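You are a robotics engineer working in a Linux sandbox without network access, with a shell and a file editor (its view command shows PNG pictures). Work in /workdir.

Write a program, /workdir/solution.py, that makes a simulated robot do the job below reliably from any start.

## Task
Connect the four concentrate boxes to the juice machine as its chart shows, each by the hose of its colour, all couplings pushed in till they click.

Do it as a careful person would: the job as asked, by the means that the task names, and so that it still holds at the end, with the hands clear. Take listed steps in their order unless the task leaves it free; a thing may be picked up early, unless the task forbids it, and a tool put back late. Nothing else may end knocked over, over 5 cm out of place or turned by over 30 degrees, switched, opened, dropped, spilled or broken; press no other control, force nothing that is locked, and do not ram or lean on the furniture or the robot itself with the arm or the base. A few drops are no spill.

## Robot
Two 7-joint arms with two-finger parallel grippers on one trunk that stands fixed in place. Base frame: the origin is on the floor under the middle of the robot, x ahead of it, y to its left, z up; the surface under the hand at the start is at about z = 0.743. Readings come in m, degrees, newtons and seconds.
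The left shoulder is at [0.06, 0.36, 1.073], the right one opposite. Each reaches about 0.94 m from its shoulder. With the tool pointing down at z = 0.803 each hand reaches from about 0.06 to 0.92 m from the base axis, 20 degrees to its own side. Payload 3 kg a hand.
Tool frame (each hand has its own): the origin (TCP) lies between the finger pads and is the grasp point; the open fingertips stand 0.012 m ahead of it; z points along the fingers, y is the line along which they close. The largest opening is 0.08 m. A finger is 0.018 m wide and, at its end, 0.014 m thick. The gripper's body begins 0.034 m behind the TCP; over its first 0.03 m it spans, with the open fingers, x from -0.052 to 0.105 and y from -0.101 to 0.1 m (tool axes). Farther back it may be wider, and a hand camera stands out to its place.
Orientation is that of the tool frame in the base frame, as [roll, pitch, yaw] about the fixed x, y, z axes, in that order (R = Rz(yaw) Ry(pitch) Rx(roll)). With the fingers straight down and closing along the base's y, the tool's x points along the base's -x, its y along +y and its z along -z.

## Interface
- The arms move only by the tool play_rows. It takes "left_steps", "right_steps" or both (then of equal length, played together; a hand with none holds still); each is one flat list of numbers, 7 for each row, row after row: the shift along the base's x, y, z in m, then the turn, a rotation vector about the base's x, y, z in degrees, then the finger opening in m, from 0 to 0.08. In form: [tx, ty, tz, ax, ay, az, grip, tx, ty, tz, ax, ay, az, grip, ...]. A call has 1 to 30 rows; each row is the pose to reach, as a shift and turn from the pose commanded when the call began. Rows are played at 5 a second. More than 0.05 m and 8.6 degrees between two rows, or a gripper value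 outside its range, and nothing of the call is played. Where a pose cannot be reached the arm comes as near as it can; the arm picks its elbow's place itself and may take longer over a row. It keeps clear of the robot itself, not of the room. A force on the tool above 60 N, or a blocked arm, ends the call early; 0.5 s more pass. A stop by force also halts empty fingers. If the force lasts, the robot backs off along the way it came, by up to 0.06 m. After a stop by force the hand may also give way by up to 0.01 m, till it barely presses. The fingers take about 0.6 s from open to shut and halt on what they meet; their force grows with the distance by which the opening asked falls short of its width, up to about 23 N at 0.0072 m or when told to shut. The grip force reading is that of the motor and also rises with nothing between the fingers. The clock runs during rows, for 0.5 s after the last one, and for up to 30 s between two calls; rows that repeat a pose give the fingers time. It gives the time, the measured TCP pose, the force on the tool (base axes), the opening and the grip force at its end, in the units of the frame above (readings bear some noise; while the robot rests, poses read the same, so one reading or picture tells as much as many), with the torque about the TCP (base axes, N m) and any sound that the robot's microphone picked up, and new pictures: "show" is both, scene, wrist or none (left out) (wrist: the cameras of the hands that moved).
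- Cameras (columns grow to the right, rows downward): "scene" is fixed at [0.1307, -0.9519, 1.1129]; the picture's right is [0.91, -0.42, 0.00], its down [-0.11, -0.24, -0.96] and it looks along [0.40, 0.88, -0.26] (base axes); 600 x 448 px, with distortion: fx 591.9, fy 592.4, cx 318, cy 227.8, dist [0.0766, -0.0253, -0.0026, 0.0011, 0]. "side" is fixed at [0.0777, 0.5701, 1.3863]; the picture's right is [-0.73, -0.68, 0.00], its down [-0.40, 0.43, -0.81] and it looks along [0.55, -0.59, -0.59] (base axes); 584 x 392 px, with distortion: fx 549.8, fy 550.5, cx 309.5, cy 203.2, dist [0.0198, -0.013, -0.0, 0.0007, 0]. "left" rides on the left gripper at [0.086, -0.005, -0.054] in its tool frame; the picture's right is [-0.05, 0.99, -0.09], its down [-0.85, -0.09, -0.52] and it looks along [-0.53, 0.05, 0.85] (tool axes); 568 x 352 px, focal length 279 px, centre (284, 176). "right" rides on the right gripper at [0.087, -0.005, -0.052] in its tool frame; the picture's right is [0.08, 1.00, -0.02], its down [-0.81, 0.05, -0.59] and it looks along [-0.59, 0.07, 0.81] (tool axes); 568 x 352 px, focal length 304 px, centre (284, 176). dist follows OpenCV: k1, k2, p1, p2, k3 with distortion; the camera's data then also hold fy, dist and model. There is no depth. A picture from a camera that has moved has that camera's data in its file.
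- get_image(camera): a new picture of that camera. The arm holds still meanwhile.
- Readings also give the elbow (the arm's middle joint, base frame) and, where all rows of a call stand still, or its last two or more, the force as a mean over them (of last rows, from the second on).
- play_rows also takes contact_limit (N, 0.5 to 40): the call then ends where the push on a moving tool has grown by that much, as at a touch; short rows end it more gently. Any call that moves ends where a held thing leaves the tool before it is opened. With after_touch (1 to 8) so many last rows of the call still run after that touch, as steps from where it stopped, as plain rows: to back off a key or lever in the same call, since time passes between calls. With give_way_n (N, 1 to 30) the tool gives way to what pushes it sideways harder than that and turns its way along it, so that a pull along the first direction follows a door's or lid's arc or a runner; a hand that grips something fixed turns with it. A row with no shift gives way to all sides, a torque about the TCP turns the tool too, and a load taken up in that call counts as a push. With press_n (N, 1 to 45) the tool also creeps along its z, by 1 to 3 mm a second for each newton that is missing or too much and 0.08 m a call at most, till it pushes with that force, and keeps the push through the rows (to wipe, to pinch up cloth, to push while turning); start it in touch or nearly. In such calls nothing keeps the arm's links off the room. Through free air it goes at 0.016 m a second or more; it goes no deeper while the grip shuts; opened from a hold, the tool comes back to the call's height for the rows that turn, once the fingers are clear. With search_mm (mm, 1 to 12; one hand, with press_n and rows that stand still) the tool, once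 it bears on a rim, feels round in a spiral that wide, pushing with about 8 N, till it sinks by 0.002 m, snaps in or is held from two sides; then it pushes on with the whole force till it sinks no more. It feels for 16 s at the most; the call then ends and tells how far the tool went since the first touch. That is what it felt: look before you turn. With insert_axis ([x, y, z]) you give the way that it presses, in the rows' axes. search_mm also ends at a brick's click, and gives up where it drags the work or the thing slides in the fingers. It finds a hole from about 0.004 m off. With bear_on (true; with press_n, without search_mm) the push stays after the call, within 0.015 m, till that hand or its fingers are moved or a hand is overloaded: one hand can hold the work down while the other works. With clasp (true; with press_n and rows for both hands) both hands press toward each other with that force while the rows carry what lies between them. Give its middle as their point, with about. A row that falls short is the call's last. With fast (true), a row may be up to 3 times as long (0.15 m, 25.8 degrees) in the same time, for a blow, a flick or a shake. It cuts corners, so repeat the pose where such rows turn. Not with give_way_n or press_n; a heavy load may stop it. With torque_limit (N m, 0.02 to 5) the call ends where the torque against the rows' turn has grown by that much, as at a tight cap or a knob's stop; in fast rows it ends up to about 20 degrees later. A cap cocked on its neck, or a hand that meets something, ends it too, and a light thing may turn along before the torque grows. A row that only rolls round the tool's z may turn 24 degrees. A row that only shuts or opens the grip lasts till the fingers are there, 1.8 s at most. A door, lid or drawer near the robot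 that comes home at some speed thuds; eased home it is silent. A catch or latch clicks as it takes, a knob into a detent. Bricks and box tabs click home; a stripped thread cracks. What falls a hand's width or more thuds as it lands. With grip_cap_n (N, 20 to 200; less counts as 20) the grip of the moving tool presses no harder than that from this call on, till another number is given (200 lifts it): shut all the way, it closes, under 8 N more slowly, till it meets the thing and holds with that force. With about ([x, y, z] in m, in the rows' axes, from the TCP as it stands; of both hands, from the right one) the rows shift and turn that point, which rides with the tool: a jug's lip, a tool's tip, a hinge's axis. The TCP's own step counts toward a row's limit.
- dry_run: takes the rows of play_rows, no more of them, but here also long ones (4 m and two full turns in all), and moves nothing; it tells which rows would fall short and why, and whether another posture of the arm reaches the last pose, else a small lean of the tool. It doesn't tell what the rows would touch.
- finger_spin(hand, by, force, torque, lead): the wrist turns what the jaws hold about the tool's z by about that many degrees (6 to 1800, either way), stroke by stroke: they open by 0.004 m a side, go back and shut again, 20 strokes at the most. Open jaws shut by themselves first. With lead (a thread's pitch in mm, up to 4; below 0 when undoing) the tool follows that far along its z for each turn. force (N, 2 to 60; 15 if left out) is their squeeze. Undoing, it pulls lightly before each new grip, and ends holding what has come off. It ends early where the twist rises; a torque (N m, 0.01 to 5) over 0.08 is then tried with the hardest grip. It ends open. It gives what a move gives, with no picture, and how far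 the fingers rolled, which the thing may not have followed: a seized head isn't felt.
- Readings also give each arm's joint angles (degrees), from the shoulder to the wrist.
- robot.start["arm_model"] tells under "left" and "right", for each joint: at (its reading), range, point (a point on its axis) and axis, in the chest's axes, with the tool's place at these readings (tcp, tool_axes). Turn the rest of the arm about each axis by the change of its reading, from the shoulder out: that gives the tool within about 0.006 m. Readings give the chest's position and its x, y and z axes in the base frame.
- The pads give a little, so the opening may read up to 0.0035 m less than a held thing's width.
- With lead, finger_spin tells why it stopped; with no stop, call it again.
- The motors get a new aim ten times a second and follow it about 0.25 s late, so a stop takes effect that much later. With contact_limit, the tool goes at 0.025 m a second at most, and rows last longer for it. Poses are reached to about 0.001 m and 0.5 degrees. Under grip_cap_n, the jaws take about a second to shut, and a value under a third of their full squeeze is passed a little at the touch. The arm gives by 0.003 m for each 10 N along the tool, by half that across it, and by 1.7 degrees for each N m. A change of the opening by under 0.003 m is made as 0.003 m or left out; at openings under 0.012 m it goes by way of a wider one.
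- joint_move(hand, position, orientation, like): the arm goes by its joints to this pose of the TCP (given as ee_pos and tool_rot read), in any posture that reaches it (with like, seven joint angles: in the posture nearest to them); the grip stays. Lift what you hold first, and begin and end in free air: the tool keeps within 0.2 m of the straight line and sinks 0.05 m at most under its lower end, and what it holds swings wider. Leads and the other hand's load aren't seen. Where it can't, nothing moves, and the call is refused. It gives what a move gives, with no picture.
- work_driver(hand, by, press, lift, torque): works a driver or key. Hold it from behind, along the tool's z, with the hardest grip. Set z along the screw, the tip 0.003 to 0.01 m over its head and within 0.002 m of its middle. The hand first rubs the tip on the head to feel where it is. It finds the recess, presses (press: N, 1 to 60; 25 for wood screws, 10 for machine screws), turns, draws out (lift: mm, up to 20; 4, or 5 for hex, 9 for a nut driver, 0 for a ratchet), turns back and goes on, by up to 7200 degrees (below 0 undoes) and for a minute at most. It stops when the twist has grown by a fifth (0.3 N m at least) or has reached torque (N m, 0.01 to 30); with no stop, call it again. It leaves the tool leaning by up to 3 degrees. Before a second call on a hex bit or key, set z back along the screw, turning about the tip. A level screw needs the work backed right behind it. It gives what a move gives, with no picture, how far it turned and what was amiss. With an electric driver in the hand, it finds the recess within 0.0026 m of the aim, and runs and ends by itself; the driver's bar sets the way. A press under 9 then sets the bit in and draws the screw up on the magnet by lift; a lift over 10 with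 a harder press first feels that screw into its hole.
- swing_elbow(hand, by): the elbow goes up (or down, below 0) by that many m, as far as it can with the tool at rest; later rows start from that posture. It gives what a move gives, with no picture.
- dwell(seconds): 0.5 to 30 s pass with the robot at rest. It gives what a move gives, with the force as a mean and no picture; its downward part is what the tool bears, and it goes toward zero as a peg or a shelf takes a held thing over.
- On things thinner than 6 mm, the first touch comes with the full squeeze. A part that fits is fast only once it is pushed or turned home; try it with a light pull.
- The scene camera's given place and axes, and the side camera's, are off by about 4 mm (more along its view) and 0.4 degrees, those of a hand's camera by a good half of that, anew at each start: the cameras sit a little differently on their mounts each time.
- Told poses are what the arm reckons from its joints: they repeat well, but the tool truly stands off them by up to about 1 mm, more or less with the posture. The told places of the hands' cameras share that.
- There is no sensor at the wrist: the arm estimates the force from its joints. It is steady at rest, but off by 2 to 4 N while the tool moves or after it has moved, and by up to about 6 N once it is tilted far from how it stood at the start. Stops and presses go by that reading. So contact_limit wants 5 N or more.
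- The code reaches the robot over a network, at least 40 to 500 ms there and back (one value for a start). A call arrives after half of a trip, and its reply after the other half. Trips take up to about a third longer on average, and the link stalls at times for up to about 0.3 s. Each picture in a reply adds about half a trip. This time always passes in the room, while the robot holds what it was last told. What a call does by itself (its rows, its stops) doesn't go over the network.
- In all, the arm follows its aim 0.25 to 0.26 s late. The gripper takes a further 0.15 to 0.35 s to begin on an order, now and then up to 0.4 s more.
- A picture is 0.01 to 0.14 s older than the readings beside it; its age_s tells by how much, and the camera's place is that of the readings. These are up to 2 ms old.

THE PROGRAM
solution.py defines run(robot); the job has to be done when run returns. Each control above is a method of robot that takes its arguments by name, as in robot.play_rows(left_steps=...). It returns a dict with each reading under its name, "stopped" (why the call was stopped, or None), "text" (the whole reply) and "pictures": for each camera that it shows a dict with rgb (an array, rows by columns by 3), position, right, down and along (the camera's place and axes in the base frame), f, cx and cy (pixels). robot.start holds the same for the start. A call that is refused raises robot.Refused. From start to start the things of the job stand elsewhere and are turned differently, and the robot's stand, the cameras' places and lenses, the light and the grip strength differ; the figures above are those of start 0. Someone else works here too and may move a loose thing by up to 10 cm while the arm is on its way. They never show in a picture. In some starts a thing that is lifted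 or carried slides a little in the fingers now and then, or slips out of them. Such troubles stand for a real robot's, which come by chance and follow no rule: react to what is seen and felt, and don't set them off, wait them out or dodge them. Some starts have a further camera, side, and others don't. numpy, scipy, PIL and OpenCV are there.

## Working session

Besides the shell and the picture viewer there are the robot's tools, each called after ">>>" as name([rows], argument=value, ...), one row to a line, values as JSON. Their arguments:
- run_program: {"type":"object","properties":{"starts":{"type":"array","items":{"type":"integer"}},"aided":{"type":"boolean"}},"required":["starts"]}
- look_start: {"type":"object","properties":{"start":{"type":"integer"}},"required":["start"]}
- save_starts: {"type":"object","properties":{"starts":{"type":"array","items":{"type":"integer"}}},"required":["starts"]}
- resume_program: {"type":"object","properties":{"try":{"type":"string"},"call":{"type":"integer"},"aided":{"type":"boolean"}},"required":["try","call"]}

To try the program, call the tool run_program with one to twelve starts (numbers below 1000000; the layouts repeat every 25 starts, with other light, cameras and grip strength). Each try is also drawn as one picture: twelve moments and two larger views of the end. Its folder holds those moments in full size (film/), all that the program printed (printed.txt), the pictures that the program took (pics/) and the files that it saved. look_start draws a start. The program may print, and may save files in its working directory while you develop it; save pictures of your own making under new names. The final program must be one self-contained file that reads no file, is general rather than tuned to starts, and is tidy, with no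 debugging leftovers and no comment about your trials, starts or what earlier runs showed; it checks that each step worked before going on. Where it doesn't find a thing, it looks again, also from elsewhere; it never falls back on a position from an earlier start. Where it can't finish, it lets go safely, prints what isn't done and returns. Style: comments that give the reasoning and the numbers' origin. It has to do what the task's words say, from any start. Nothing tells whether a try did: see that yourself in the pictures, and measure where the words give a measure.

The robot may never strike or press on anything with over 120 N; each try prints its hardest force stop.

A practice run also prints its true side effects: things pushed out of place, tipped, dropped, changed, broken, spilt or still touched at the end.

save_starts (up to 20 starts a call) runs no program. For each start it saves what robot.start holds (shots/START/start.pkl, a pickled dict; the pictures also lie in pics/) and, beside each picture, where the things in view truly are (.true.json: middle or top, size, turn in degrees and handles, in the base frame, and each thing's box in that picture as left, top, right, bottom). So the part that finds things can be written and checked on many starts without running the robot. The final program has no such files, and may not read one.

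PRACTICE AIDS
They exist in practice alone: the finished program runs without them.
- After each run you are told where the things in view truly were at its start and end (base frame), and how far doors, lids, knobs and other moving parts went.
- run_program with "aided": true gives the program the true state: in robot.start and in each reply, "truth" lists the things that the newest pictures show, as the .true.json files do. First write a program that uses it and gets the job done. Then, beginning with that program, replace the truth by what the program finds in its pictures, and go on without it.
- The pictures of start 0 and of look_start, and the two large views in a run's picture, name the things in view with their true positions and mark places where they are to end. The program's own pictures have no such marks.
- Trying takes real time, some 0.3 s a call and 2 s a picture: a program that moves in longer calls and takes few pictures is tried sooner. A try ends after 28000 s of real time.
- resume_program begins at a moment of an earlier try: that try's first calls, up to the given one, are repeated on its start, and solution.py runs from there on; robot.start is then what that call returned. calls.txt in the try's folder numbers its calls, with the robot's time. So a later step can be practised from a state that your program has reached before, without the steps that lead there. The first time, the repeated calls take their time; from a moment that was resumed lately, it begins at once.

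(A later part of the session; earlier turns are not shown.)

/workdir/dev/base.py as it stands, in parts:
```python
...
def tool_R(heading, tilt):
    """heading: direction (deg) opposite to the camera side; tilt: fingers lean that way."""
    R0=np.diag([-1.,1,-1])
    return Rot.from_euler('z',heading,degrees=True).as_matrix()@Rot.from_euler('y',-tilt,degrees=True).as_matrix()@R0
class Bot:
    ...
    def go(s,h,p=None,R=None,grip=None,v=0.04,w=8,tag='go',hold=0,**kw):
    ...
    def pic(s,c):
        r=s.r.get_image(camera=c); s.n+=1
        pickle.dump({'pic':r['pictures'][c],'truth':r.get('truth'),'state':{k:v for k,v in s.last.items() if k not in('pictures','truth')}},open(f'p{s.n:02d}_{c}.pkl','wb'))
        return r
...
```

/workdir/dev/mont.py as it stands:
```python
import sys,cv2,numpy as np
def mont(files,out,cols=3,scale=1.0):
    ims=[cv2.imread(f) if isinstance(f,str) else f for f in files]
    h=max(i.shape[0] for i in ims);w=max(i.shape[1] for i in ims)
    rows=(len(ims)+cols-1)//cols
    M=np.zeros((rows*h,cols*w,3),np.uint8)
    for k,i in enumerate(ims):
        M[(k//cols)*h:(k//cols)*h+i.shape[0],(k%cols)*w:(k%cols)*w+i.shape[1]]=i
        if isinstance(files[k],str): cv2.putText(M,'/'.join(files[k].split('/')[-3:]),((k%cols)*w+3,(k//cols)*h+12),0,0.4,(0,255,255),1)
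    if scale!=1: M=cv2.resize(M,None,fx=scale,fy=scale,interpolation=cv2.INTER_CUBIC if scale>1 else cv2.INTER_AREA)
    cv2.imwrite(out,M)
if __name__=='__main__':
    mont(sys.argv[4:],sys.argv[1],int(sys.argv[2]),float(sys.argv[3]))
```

>>> run_program(starts=[3,28,53,103,153], aided=true)

```text
start 3: the program ran to its end; ended at 55 s after 47 calls; force stops 0; side effects: none; picture: runs/008_start3/film.png
truly, at the start (base frame, m): orange hose middle [0.612, -0.062, 0.745]; orange coupling middle [0.577, 0.219, 0.75], turned -175.0 degrees; orange coupling middle [0.616, -0.347, 0.75], turned 136.0 degrees; green hose middle [0.495, -0.212, 0.745]; green coupling middle [0.388, 0.042, 0.75], turned 119.0 degrees; green coupling middle [0.47, -0.48, 0.75], turned -22.0 degrees; purple hose middle [0.548, -0.214, 0.745]; purple coupling middle [0.496, 0.066, 0.75], turned 146.0 degrees; purple coupling middle [0.574, -0.499, 0.75], turned 159.0 degrees; yellow hose middle [0.64, -0.009, 0.745]; yellow coupling middle [0.583, 0.268, 0.75], turned -175.0 degrees; yellow coupling middle [0.659, -0.293, 0.75], turned 167.0 degrees; apple concentrate box middle [0.747, 0.147, 0.836], turned -86.0 degrees; grape concentrate box middle [0.778, -0.309, 0.836], turned -85.0 degrees; orange concentrate box middle [0.777, 0.295, 0.836], turned -91.0 degrees; pineapple concentrate box middle [0.77, -0.527, 0.836], turned -86.0 degrees
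truly, at the end (base frame, m): orange hose middle [0.612, -0.062, 0.745]; orange coupling middle [0.577, 0.219, 0.75], turned -175.0 degrees; orange coupling middle [0.616, -0.347, 0.75], turned 136.0 degrees; green hose middle [0.495, -0.211, 0.745]; green coupling middle [0.388, 0.042, 0.75], turned -149.0 degrees; green coupling middle [0.47, -0.48, 0.75], turned 149.0 degrees; purple hose middle [0.562, -0.07, 0.76]; purple coupling middle [0.692, 0.142, 0.792], turned -179.0 degrees; purple coupling middle [0.559, -0.348, 0.75], turned -169.0 degrees; yellow hose middle [0.64, -0.009, 0.745]; yellow coupling middle [0.583, 0.268, 0.75], turned -175.0 degrees; yellow coupling middle [0.659, -0.293, 0.75], turned 167.0 degrees; hopper middle [0.72, -0.935, 0.821], turned -88.0 degrees; pineapple concentrate box middle [0.77, -0.527, 0.836], turned -86.0 degrees; hopper holder middle [0.72, -0.935, 0.752], turned -88.0 degrees; hopper lid middle [0.58, -0.936, 0.757], turned -93.0 degrees

start 28: the program ran to its end; ended at 45 s after 38 calls; force stops 0; side effects: none; picture: runs/008_start28/film.png
truly, at the start (base frame, m): orange hose middle [0.615, -0.06, 0.745]; orange coupling middle [0.574, 0.216, 0.75], turned -160.0 degrees; orange coupling middle [0.616, -0.343, 0.75], turned -60.0 degrees; green hose middle [0.499, -0.211, 0.745]; green coupling middle [0.389, 0.042, 0.75], turned 59.0 degrees; green coupling middle [0.467, -0.469, 0.75], turned -43.0 degrees; purple hose middle [0.549, -0.215, 0.745]; purple coupling middle [0.495, 0.066, 0.75], turned 110.0 degrees; purple coupling middle [0.571, -0.499, 0.75], turned 136.0 degrees; yellow hose middle [0.644, -0.012, 0.745]; yellow coupling middle [0.584, 0.256, 0.75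], turned -148.0 degrees; yellow coupling middle [0.661, -0.292, 0.75], turned -168.0 degrees; apple concentrate box middle [0.747, 0.147, 0.836], turned -86.0 degrees; orange concentrate box middle [0.777, 0.295, 0.836], turned -91.0 degrees; grape concentrate box middle [0.778, -0.309, 0.836], turned -85.0 degrees; pineapple concentrate box middle [0.77, -0.527, 0.836], turned -86.0 degrees
truly, at the end (base frame, m): orange hose middle [0.615, -0.06, 0.745]; orange coupling middle [0.574, 0.216, 0.75], turned -160.0 degrees; orange coupling middle [0.616, -0.343, 0.75], turned -60.0 degrees; green hose middle [0.499, -0.21, 0.745]; green coupling middle [0.389, 0.042, 0.75], turned -151.0 degrees; green coupling middle [0.467, -0.47, 0.75], turned 139.0 degrees; purple hose middle [0.561, -0.075, 0.756]; purple coupling middle [0.681, 0.141, 0.79], turned 12.0 degrees; purple coupling middle [0.563, -0.355, 0.75], turned -171.0 degrees; yellow hose middle [0.644, -0.012, 0.745]; yellow coupling middle [0.584, 0.256, 0.75], turned -153.0 degrees; yellow coupling middle [0.661, -0.292, 0.75], turned -170.0 degrees; apple concentrate box middle [0.778, 0.148, 0.836], turned -86.0 degrees; orange concentrate box middle [0.777, 0.295, 0.836], turned -91.0 degrees; grape concentrate box middle [0.778, -0.309, 0.836], turned -85.0 degrees; pineapple concentrate box middle [0.77, -0.527, 0.836], turned -86.0 degrees

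start 53: the program ran to its end; ended at 48 s after 38 calls; force stops 0; side effects: none; picture: runs/008_start53/film.png
truly, at the start (base frame, m): orange hose middle [0.614, -0.063, 0.745]; orange coupling middle [0.576, 0.215, 0.75], turned -166.0 degrees; orange coupling middle [0.616, -0.348, 0.75], turned 136.0 degrees; green hose middle [0.498, -0.21, 0.745]; green coupling middle [0.388, 0.042, 0.75], turned 72.0 degrees; green coupling middle [0.468, -0.474, 0.75], turned -34.0 degrees; purple hose middle [0.548, -0.212, 0.745]; purple coupling middle [0.495, 0.068, 0.75], turned 150.0 degrees; purple coupling middle [0.572, -0.497, 0.75], turned 148.0 degrees; yellow hose middle [0.646, -0.013, 0.745]; yellow coupling middle [0.585, 0.257, 0.75], turned -150.0 degrees; yellow coupling middle [0.66, -0.296, 0.75], turned 179.0 degrees; apple concentrate box middle [0.747, 0.147, 0.836], turned -86.0 degrees; grape concentrate box middle [0.778, -0.308, 0.836], turned -85.0 degrees; orange concentrate box middle [0.777, 0.296, 0.836], turned -91.0 degrees; pineapple concentrate box middle [0.77, -0.527, 0.836], turned -86.0 degrees
truly, at the end (base frame, m): orange hose middle [0.614, -0.063, 0.745]; orange coupling middle [0.576, 0.215, 0.75], turned -166.0 degrees; orange coupling middle [0.616, -0.348, 0.75], turned 136.0 degrees; green hose middle [0.497, -0.21, 0.745]; green coupling middle [0.388, 0.042, 0.75], turned -149.0 degrees; green coupling middle [0.468, -0.474, 0.75], turned 144.0 degrees; purple hose middle [0.567, -0.073, 0.756]; purple coupling middle [0.692, 0.143, 0.79], turned -4.0 degrees; purple coupling middle [0.56, -0.353, 0.75], turned -173.0 degrees; yellow hose middle [0.646, -0.013, 0.745]; yellow coupling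 middle [0.585, 0.257, 0.75], turned -150.0 degrees; yellow coupling middle [0.66, -0.296, 0.75], turned 179.0 degrees; apple concentrate box middle [0.789, 0.149, 0.836], turned -87.0 degrees; orange concentrate box middle [0.777, 0.296, 0.836], turned -91.0 degrees; grape concentrate box middle [0.778, -0.308, 0.836], turned -85.0 degrees; pineapple concentrate box middle [0.77, -0.527, 0.836], turned -86.0 degrees

start 103: the program ran to its end; ended at 45 s after 38 calls; force stops 0; side effects: none; picture: runs/008_start103/film.png
truly, at the start (base frame, m): orange hose middle [0.615, -0.062, 0.745]; orange coupling middle [0.575, 0.213, 0.75], turned -157.0 degrees; orange coupling middle [0.616, -0.345, 0.75], turned 158.0 degrees; green hose middle [0.499, -0.211, 0.745]; green coupling middle [0.389, 0.042, 0.75], turned 81.0 degrees; green coupling middle [0.467, -0.471, 0.75], turned -39.0 degrees; purple hose middle [0.549, -0.215, 0.745]; purple coupling middle [0.495, 0.066, 0.75], turned 114.0 degrees; purple coupling middle [0.571, -0.499, 0.75], turned 141.0 degrees; yellow hose middle [0.644, -0.011, 0.745]; yellow coupling middle [0.584, 0.258, 0.75], turned -150.0 degrees; yellow coupling middle [0.661, -0.292, 0.75], turned -173.0 degrees; apple concentrate box middle [0.747, 0.147, 0.836], turned -86.0 degrees; orange concentrate box middle [0.777, 0.295, 0.836], turned -91.0 degrees; grape concentrate box middle [0.778, -0.309, 0.836], turned -85.0 degrees; pineapple concentrate box middle [0.77, -0.527, 0.836], turned -86.0 degrees
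truly, at the end (base frame, m): orange hose middle [0.615, -0.062, 0.745]; orange coupling middle [0.575, 0.213, 0.75], turned -157.0 degrees; orange coupling middle [0.616, -0.345, 0.75], turned 158.0 degrees; green hose middle [0.498, -0.21, 0.745]; green coupling middle [0.389, 0.042, 0.75], turned -151.0 degrees; green coupling middle [0.467, -0.472, 0.75], turned 140.0 degrees; purple hose middle [0.556, -0.078, 0.757]; purple coupling middle [0.672, 0.141, 0.789], turned 5.0 degrees; purple coupling middle [0.563, -0.358, 0.75], turned -169.0 degrees; yellow hose middle [0.644, -0.011, 0.745]; yellow coupling middle [0.584, 0.258, 0.75], turned -150.0 degrees; yellow coupling middle [0.661, -0.292, 0.75], turned -173.0 degrees; apple concentrate box middle [0.77, 0.147, 0.836], turned -87.0 degrees; orange concentrate box middle [0.777, 0.295, 0.836], turned -91.0 degrees; grape concentrate box middle [0.778, -0.309, 0.836], turned -85.0 degrees; pineapple concentrate box middle [0.77, -0.527, 0.836], turned -86.0 degrees

start 153: the program ran to its end; ended at 41 s after 38 calls; force stops 0; side effects: none; picture: runs/008_start153/film.png
truly, at the start (base frame, m): orange hose middle [0.612, -0.062, 0.745]; orange coupling middle [0.576, 0.218, 0.75], turned -172.0 degrees; orange coupling middle [0.616, -0.347, 0.75], turned 132.0 degrees; green hose middle [0.495, -0.212, 0.745]; green coupling middle [0.388, 0.042, 0.75], turned 113.0 degrees; green coupling middle [0.47, -0.48, 0.75], turned -22.0 degrees; purple hose middle [0.548, -0.214, 0.745]; purple coupling middle [0.496, 0.067, 0.75], turned 138.0 degrees; purple coupling middle [0.573, -0.499, 0.75], turned 152.0 degrees; yellow hose middle [0.64, -0.008, 0.745]; yellow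 coupling middle [0.583, 0.268, 0.75], turned -170.0 degrees; yellow coupling middle [0.659, -0.291, 0.75], turned 174.0 degrees; grape concentrate box middle [0.778, -0.309, 0.836], turned -85.0 degrees; apple concentrate box middle [0.747, 0.147, 0.836], turned -86.0 degrees; pineapple concentrate box middle [0.77, -0.527, 0.836], turned -86.0 degrees; orange concentrate box middle [0.777, 0.295, 0.836], turned -91.0 degrees
truly, at the end (base frame, m): orange hose middle [0.612, -0.062, 0.745]; orange coupling middle [0.576, 0.218, 0.75], turned -172.0 degrees; orange coupling middle [0.616, -0.347, 0.75], turned 132.0 degrees; green hose middle [0.495, -0.211, 0.745]; green coupling middle [0.388, 0.042, 0.75], turned -149.0 degrees; green coupling middle [0.47, -0.48, 0.75], turned 149.0 degrees; purple hose middle [0.564, -0.069, 0.756]; purple coupling middle [0.692, 0.144, 0.79], turned 4.0 degrees; purple coupling middle [0.558, -0.348, 0.75], turned -170.0 degrees; yellow hose middle [0.64, -0.008, 0.745]; yellow coupling middle [0.583, 0.268, 0.75], turned -170.0 degrees; yellow coupling middle [0.659, -0.291, 0.75], turned 174.0 degrees; apple concentrate box middle [0.789, 0.15, 0.836], turned -87.0 degrees; orange concentrate box middle [0.777, 0.295, 0.836], turned -91.0 degrees; grape concentrate box middle [0.778, -0.309, 0.836], turned -85.0 degrees; pineapple concentrate box middle [0.77, -0.527, 0.836], turned -86.0 degrees
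```

```bash
cd /workdir; for d in $(ls -d runs/* | tail -5); do echo $d; grep -E "^in|^\[" $d/log.txt | sed -E "s/ T .*gap.*stop/ /; s/'name': '[a-z ]*', //g; s/, 'foot_top_z': \[[^]]*\]//g; s/ t [0-9.]* / /; s/\] \[[^]]*\] F/] F/; s/stop  \[\]//" | cut -c1-190 | awk 'NR>4'; done; python3 dev/mont.py view/a.png 2 1.4 $(ls runs/008_start3/pics/*.png | tail -4)
```

```text
runs/008_start103
in 8 3.3 [0.6293, 0.1392, 0.7981] F [-12.4, 0.2, -0.3]   []
in 8 5.2 [0.6337, 0.1393, 0.7978] F [-10.7, 2.1, 2.8]   []
in 8 9.6 [0.6337, 0.1393, 0.7975] F [-6.7, 2.0, 4.8]   []
in 8 9.6 [0.6337, 0.1394, 0.7974] F [-4.8, 2.1, 10.5]   []
in 11 9.6 [0.6338, 0.1394, 0.7975] F [-10.0, 2.1, 17.6]   []
in 14 9.7 [0.6337, 0.1398, 0.7955] F [-22.7, 3.6, 21.0]   []
in 17 9.6 [0.6377, 0.1386, 0.7955] F [-31.8, 3.4, 27.9]   []
in 20 13.5 [0.6435, 0.1384, 0.7952] F [-32.9, 0.6, 29.5]   []
in 23 19.3 [0.6479, 0.1388, 0.7949] F [-29.2, -2.1, 28.4]   []
in 26 23.7 [0.6508, 0.1393, 0.7948] F [-26.6, -4.5, 28.4]   []
in 30 26.6 [0.6534, 0.1398, 0.7948] F [-28.2, -5.8, 25.4]   []
[{'centre': [0.667, 0.14, 0.789], 'yaw': 9.0, 'tilt': 93}, {'centre': [0.564, -0.359, 0.75], 'yaw': -168.0, 'tilt': 90}] [{'centre': [0.765, 0.146, 0.836], 'yaw': -87.0, 'tilt': 0}, {'centre
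in 40 29.2 [0.6573, 0.1407, 0.7936] F [2.6, -0.6, -2.4] ped in row 2 (left hand): the force on the tool changed by as much []
in 50 33.2 [0.6588, 0.1409, 0.7939] F [1.5, -0.6, 0.8] ped in row 4 (left hand): the force on the tool changed by as much []
in 60 34.7 [0.6588, 0.1408, 0.794] F [-1.3, 0.1, 0.6] ped in row 3 (left hand): the force on the tool changed by as much []
in 70 34.7 [0.6588, 0.1409, 0.794] F [-1.4, -0.8, -0.4] ped in row 2 (left hand): the force on the tool changed by as much []
in 80 34.7 [0.6588, 0.1409, 0.794] F [-2.1, -1.2, 0.2] ped in row 3 (left hand): the force on the tool changed by as much []
in 90 34.7 [0.6593, 0.1409, 0.794] F [1.0, -1.7, 1.1] ped in row 3 (left hand): the force on the tool changed by as much []
in 100 35.2 [0.6592, 0.1409, 0.794] F [-1.6, -1.6, 1.6] ped in row 3 (left hand): the force on the tool changed by as much []
in 110 35.1 [0.6592, 0.1409, 0.794] F [-0.8, -1.8, 0.8] ped in row 3 (left hand): the force on the tool changed by as much []
[{'centre': [0.672, 0.141, 0.789], 'yaw': 9.0, 'tilt': 93}, {'centre': [0.563, -0.358, 0.75], 'yaw': -169.0, 'tilt': 90}] [{'centre': [0.77, 0.147, 0.836], 'yaw': -87.0, 'tilt': 0}, {'centre
runs/008_start153
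in 8 3.3 [0.6309, 0.1389, 0.7973] F [-7.6, -0.9, -0.8]   []
in 8 6.3 [0.6327, 0.1396, 0.7974] F [-5.9, -2.0, -1.4]   []
in 8 8.1 [0.6332, 0.1397, 0.7971] F [-4.1, -1.1, 2.1]   []
in 8 8.6 [0.6333, 0.1396, 0.7966] F [-3.4, -1.7, 7.0]   []
in 11 8.7 [0.6336, 0.1394, 0.797] F [-11.0, -1.3, 12.0]   []
in 14 9.0 [0.6346, 0.1394, 0.7968] F [-25.1, 0.4, 19.9]   []
in 17 10.0 [0.6464, 0.1406, 0.7952] F [-10.9, 0.1, 22.7]   []
in 20 21.9 [0.6468, 0.1408, 0.7951] F [-5.2, -2.1, 21.8]   []
in 23 22.3 [0.6467, 0.1408, 0.795] F [-5.2, -1.3, 23.4]   []
in 26 22.2 [0.6501, 0.1408, 0.7949] F [-9.9, -1.5, 26.8]   []
in 30 25.6 [0.6538, 0.1418, 0.795] F [-11.3, -2.0, 28.9]   []
[{'centre': [0.668, 0.143, 0.79], 'yaw': 6.0, 'tilt': 93}, {'centre': [0.56, -0.354, 0.75], 'yaw': -168.0, 'tilt': 90}] [{'centre': [0.765, 0.149, 0.836], 'yaw': -87.0, 'tilt': 0}, {'centre'
in 40 29.3 [0.6616, 0.1428, 0.7949] F [1.6, 2.3, 0.6] ped in row 3 (left hand): the force on the tool changed by as much []
in 50 37.2 [0.6653, 0.1416, 0.7951] F [3.3, 1.3, 1.3] ped in row 3 (left hand): the force on the tool changed by as much []
in 60 40.8 [0.6776, 0.1426, 0.7955] F [-2.2, 0.6, 0.0] ped in row 5 (left hand): the force on the tool changed by as much []
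in 70 53.1 [0.6776, 0.1427, 0.7953] F [-2.5, 1.0, 0.5] ped in row 3 (left hand): the force on the tool changed by as much []
in 80 53.1 [0.6776, 0.1429, 0.7952] F [-1.4, 0.7, 0.1] ped in row 3 (left hand): the force on the tool changed by as much []
in 90 53.2 [0.6778, 0.1437, 0.7953] F [-1.4, 1.8, 0.8] ped in row 3 (left hand): the force on the tool changed by as much []
in 100 53.4 [0.678, 0.1437, 0.7953] F [-2.0, 0.6, 0.5] ped in row 3 (left hand): the force on the tool changed by as much []
in 110 53.6 [0.678, 0.1437, 0.7953] F [-1.9, 0.3, 0.6] ped in row 3 (left hand): the force on the tool changed by as much []
[{'centre': [0.692, 0.144, 0.79], 'yaw': 4.0, 'tilt': 92}, {'centre': [0.558, -0.348, 0.75], 'yaw': -170.0, 'tilt': 90}] [{'centre': [0.789, 0.15, 0.836], 'yaw': -87.0, 'tilt': 0}, {'centre'
runs/008_start28
in 8 3.3 [0.6316, 0.1391, 0.7971] F [-5.3, 4.3, -2.6]   []
in 8 7.6 [0.6316, 0.1391, 0.7971] F [-6.0, 4.1, -2.8]   []
in 8 7.6 [0.6324, 0.1392, 0.7966] F [-6.7, 6.6, 1.8]   []
in 8 8.4 [0.6324, 0.1394, 0.7965] F [-8.5, 7.6, 7.9]   []
in 11 8.4 [0.6327, 0.1394, 0.7966] F [-18.0, 10.0, 15.0]   []
in 14 8.7 [0.6347, 0.138, 0.7963] F [-24.9, 10.2, 21.0]   []
in 17 10.6 [0.6429, 0.136, 0.7955] F [-20.7, 5.6, 23.8]   []
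in 20 18.6 [0.6429, 0.1362, 0.7955] F [-22.7, 0.9, 26.4]   []
in 23 18.7 [0.6468, 0.1375, 0.7952] F [-22.2, -3.9, 28.5]   []
in 26 22.6 [0.6504, 0.1387, 0.7955] F [-22.6, -4.6, 27.5]   []
in 30 26.3 [0.654, 0.1397, 0.795] F [-23.6, -5.8, 31.8]   []
[{'centre': [0.669, 0.141, 0.79], 'yaw': 17.0, 'tilt': 93}, {'centre': [0.565, -0.36, 0.75], 'yaw': -169.0, 'tilt': 90}] [{'centre': [0.767, 0.148, 0.836], 'yaw': -86.0, 'tilt': 0}, {'centre
in 40 30.0 [0.6584, 0.1413, 0.795] F [1.6, 2.4, -1.6] ped in row 2 (left hand): the force on the tool changed by as much []
in 50 34.5 [0.6622, 0.1406, 0.795] F [6.9, -1.2, -3.7] ped in row 3 (left hand): the force on the tool changed by as much []
in 60 38.2 [0.6631, 0.1404, 0.7954] F [-0.5, 0.0, 0.4] ped in row 3 (left hand): the force on the tool changed by as much []
in 70 39.1 [0.6633, 0.1404, 0.7954] F [-0.5, -0.1, -0.7] ped in row 3 (left hand): the force on the tool changed by as much []
in 80 39.3 [0.6642, 0.1403, 0.7955] F [3.1, -0.8, -1.6] ped in row 3 (left hand): the force on the tool changed by as much []
in 90 40.2 [0.6641, 0.1403, 0.7955] F [1.0, -0.1, 1.3] ped in row 3 (left hand): the force on the tool changed by as much []
in 100 40.1 [0.6651, 0.1403, 0.7953] F [4.2, -1.4, -2.6] ped in row 3 (left hand): the force on the tool changed by as much []
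in 110 41.1 [0.6664, 0.1402, 0.7954] F [3.9, -1.2, -2.2] ped in row 3 (left hand): the force on the tool changed by as much []
[{'centre': [0.681, 0.141, 0.79], 'yaw': 12.0, 'tilt': 93}, {'centre': [0.563, -0.355, 0.75], 'yaw': -171.0, 'tilt': 90}] [{'centre': [0.778, 0.148, 0.836], 'yaw': -86.0, 'tilt': 0}, {'centr
runs/008_start3
in 8 3.6 [0.6292, 0.1384, 0.7982] F [-4.7, 0.5, -1.7]   []
in 8 6.7 [0.6311, 0.1385, 0.7978] F [-5.7, 1.6, -0.1]   []
in 8 8.6 [0.6312, 0.1387, 0.7977] F [-2.9, 1.3, 1.7]   []
in 8 8.7 [0.6312, 0.1385, 0.7967] F [-4.3, 1.4, 6.9]   []
in 11 8.7 [0.6313, 0.1388, 0.7951] F [-9.3, 4.7, 10.1]   []
in 14 8.8 [0.6326, 0.1383, 0.7952] F [-20.9, 5.2, 12.1]   []
in 17 10.0 [0.6436, 0.138, 0.7938] F [-8.9, -0.3, 6.8]   []
in 20 21.0 [0.6436, 0.1383, 0.7938] F [-5.7, -2.8, 6.2]   []
in 23 21.0 [0.6443, 0.139, 0.7938] F [-7.5, -2.9, 4.5]   []
in 26 21.8 [0.6479, 0.1401, 0.7937] F [-8.3, -2.5, 2.5]   []
in 30 25.4 [0.6533, 0.1415, 0.7938] F [-6.9, -2.0, -0.1]   []
[{'centre': [0.668, 0.142, 0.789], 'yaw': 10.0, 'tilt': 93}, {'centre': [0.561, -0.354, 0.75], 'yaw': -167.0, 'tilt': 90}] [{'centre': [0.766, 0.148, 0.836], 'yaw': -87.0, 'tilt': 0}, {'cent
in 40 30.9 [0.6618, 0.1415, 0.7951] F [-6.6, -0.8, -5.6]   []
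in 50 39.4 [0.6728, 0.1421, 0.797] F [-5.4, -0.8, -6.1]   []
in 60 50.4 [0.6782, 0.1415, 0.7977] F [-2.1, -0.3, -1.1] ped in row 3 (left hand): the force on the tool changed by as much []
in 70 55.7 [0.6782, 0.1415, 0.7977] F [-1.8, -0.6, -0.5] ped in row 3 (left hand): the force on the tool changed by as much []
in 80 55.7 [0.6782, 0.1415, 0.7976] F [-0.5, -0.5, -1.2] ped in row 3 (left hand): the force on the tool changed by as much []
in 90 55.7 [0.6782, 0.1415, 0.7976] F [-1.6, -0.3, -0.4] ped in row 3 (left hand): the force on the tool changed by as much []
in 100 55.7 [0.6783, 0.1415, 0.7976] F [-0.7, -0.3, -1.2] ped in row 3 (left hand): the force on the tool changed by as much []
in 110 55.8 [0.6783, 0.1415, 0.7976] F [-1.1, -0.3, -0.6] ped in row 3 (left hand): the force on the tool changed by as much []
[{'centre': [0.692, 0.142, 0.792], 'yaw': -179.0, 'tilt': 87}, {'centre': [0.559, -0.348, 0.75], 'yaw': -169.0, 'tilt': 90}] [{'centre': [0.789, 0.149, 0.836], 'yaw': -87.0, 'tilt': 0}, {'ce
runs/008_start53
in 8 3.2 [0.6279, 0.139, 0.7978] F [-12.6, 1.8, 2.4]   []
in 8 4.9 [0.6323, 0.1395, 0.7973] F [-10.7, 2.1, 3.5]   []
in 8 9.3 [0.6323, 0.1392, 0.7969] F [-5.4, 1.8, 3.8]   []
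in 8 9.3 [0.6323, 0.1393, 0.7968] F [-3.7, 2.4, 9.5]   []
in 11 9.3 [0.6324, 0.1395, 0.7969] F [-10.9, 5.4, 15.4]   []
in 14 9.4 [0.6328, 0.1392, 0.7964] F [-24.9, 5.1, 21.1]   []
in 17 9.8 [0.6432, 0.1371, 0.7953] F [-11.1, 1.4, 18.3]   []
in 20 20.0 [0.6432, 0.1372, 0.7952] F [-12.1, -2.2, 22.2]   []
in 23 20.0 [0.6445, 0.1381, 0.795] F [-16.6, -4.9, 25.4]   []
in 26 21.4 [0.6487, 0.1398, 0.7949] F [-17.5, -4.7, 25.4]   []
in 30 25.7 [0.6527, 0.1406, 0.795] F [-19.1, -6.1, 25.3]   []
[{'centre': [0.669, 0.141, 0.79], 'yaw': 1.0, 'tilt': 93}, {'centre': [0.561, -0.36, 0.75], 'yaw': -170.0, 'tilt': 90}] [{'centre': [0.766, 0.147, 0.836], 'yaw': -87.0, 'tilt': 0}, {'centre'
in 40 29.7 [0.6543, 0.1411, 0.795] F [-5.1, -1.1, 3.5] ped in row 1 (left hand): the force on the tool changed by as much []
in 50 31.3 [0.6668, 0.1409, 0.795] F [2.7, -1.4, 0.2] ped in row 5 (left hand): the force on the tool changed by as much []
in 60 43.8 [0.676, 0.142, 0.795] F [-2.3, -1.3, -3.4] ped in row 5 (left hand): the force on the tool changed by as much []
in 70 53.1 [0.6761, 0.142, 0.795] F [-1.9, -1.4, -3.4] ped in row 3 (left hand): the force on the tool changed by as much []
in 80 53.2 [0.676, 0.142, 0.795] F [-0.7, -0.9, -1.2] ped in row 3 (left hand): the force on the tool changed by as much []
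in 90 53.1 [0.6763, 0.1421, 0.7951] F [-2.7, -0.8, -3.7] ped in row 3 (left hand): the force on the tool changed by as much []
in 100 53.4 [0.6763, 0.142, 0.7951] F [-1.6, -0.4, -3.5] ped in row 3 (left hand): the force on the tool changed by as much []
in 110 53.4 [0.6763, 0.1423, 0.7951] F [1.4, -0.9, -3.7] ped in row 3 (left hand): the force on the tool changed by as much []
[{'centre': [0.692, 0.143, 0.79], 'yaw': -4.0, 'tilt': 93}, {'centre': [0.56, -0.353, 0.75], 'yaw': -173.0, 'tilt': 90}] [{'centre': [0.789, 0.149, 0.836], 'yaw': -87.0, 'tilt': 0}, {'centre
```

View /workdir/view/a.png

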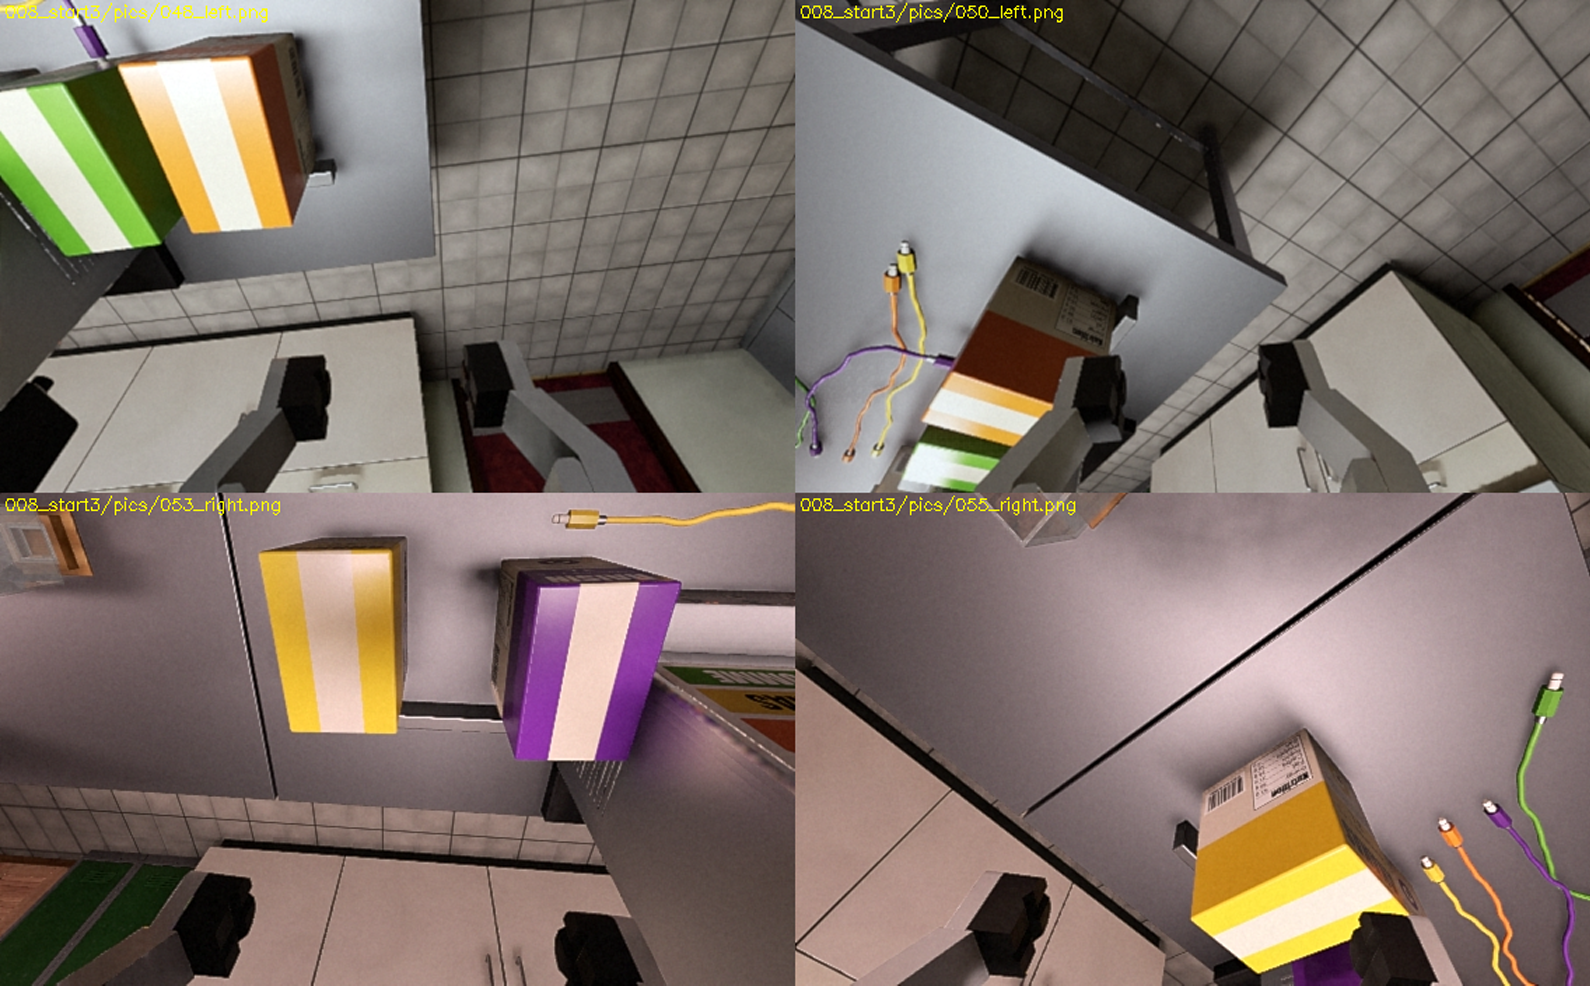

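```bash
cd /workdir && cat dev/base.py > solution.py; cat >> solution.py <<'E'
def run(robot):
    b=Bot(robot)
    for h,s in(('left',1),('right',-1)): b.go(h,[.48,s*.33,1.2],tool_R(0,15))
    b.pic('left');b.pic('right')
    for h,s in(('left',1),('right',-1)): b.go(h,[.45,s*.24,1.12],tool_R(-s*25,40))
    b.pic('left');b.pic('right')
    for h,s in(('left',1),('right',-1)): b.go(h,[.52,s*.27-.05,1.1],tool_R(0,-25))
    b.pic('left');b.pic('right');b.pic('scene')
    t=time.time()
    print(robot.dry_run(left_steps=[0,0,-.2,0,-20,0,.08, 0,-.1,-.3,0,0,100,.08,0,-.1,-.3,0,0,170,.08,.5,0,-.2,0,0,0,.08]),time.time()-t)
    print(robot.dry_run(left_steps=[0,0,-.2,0,-20,0,.08]),time.time()-t)
E
```

```text
(no output)
```

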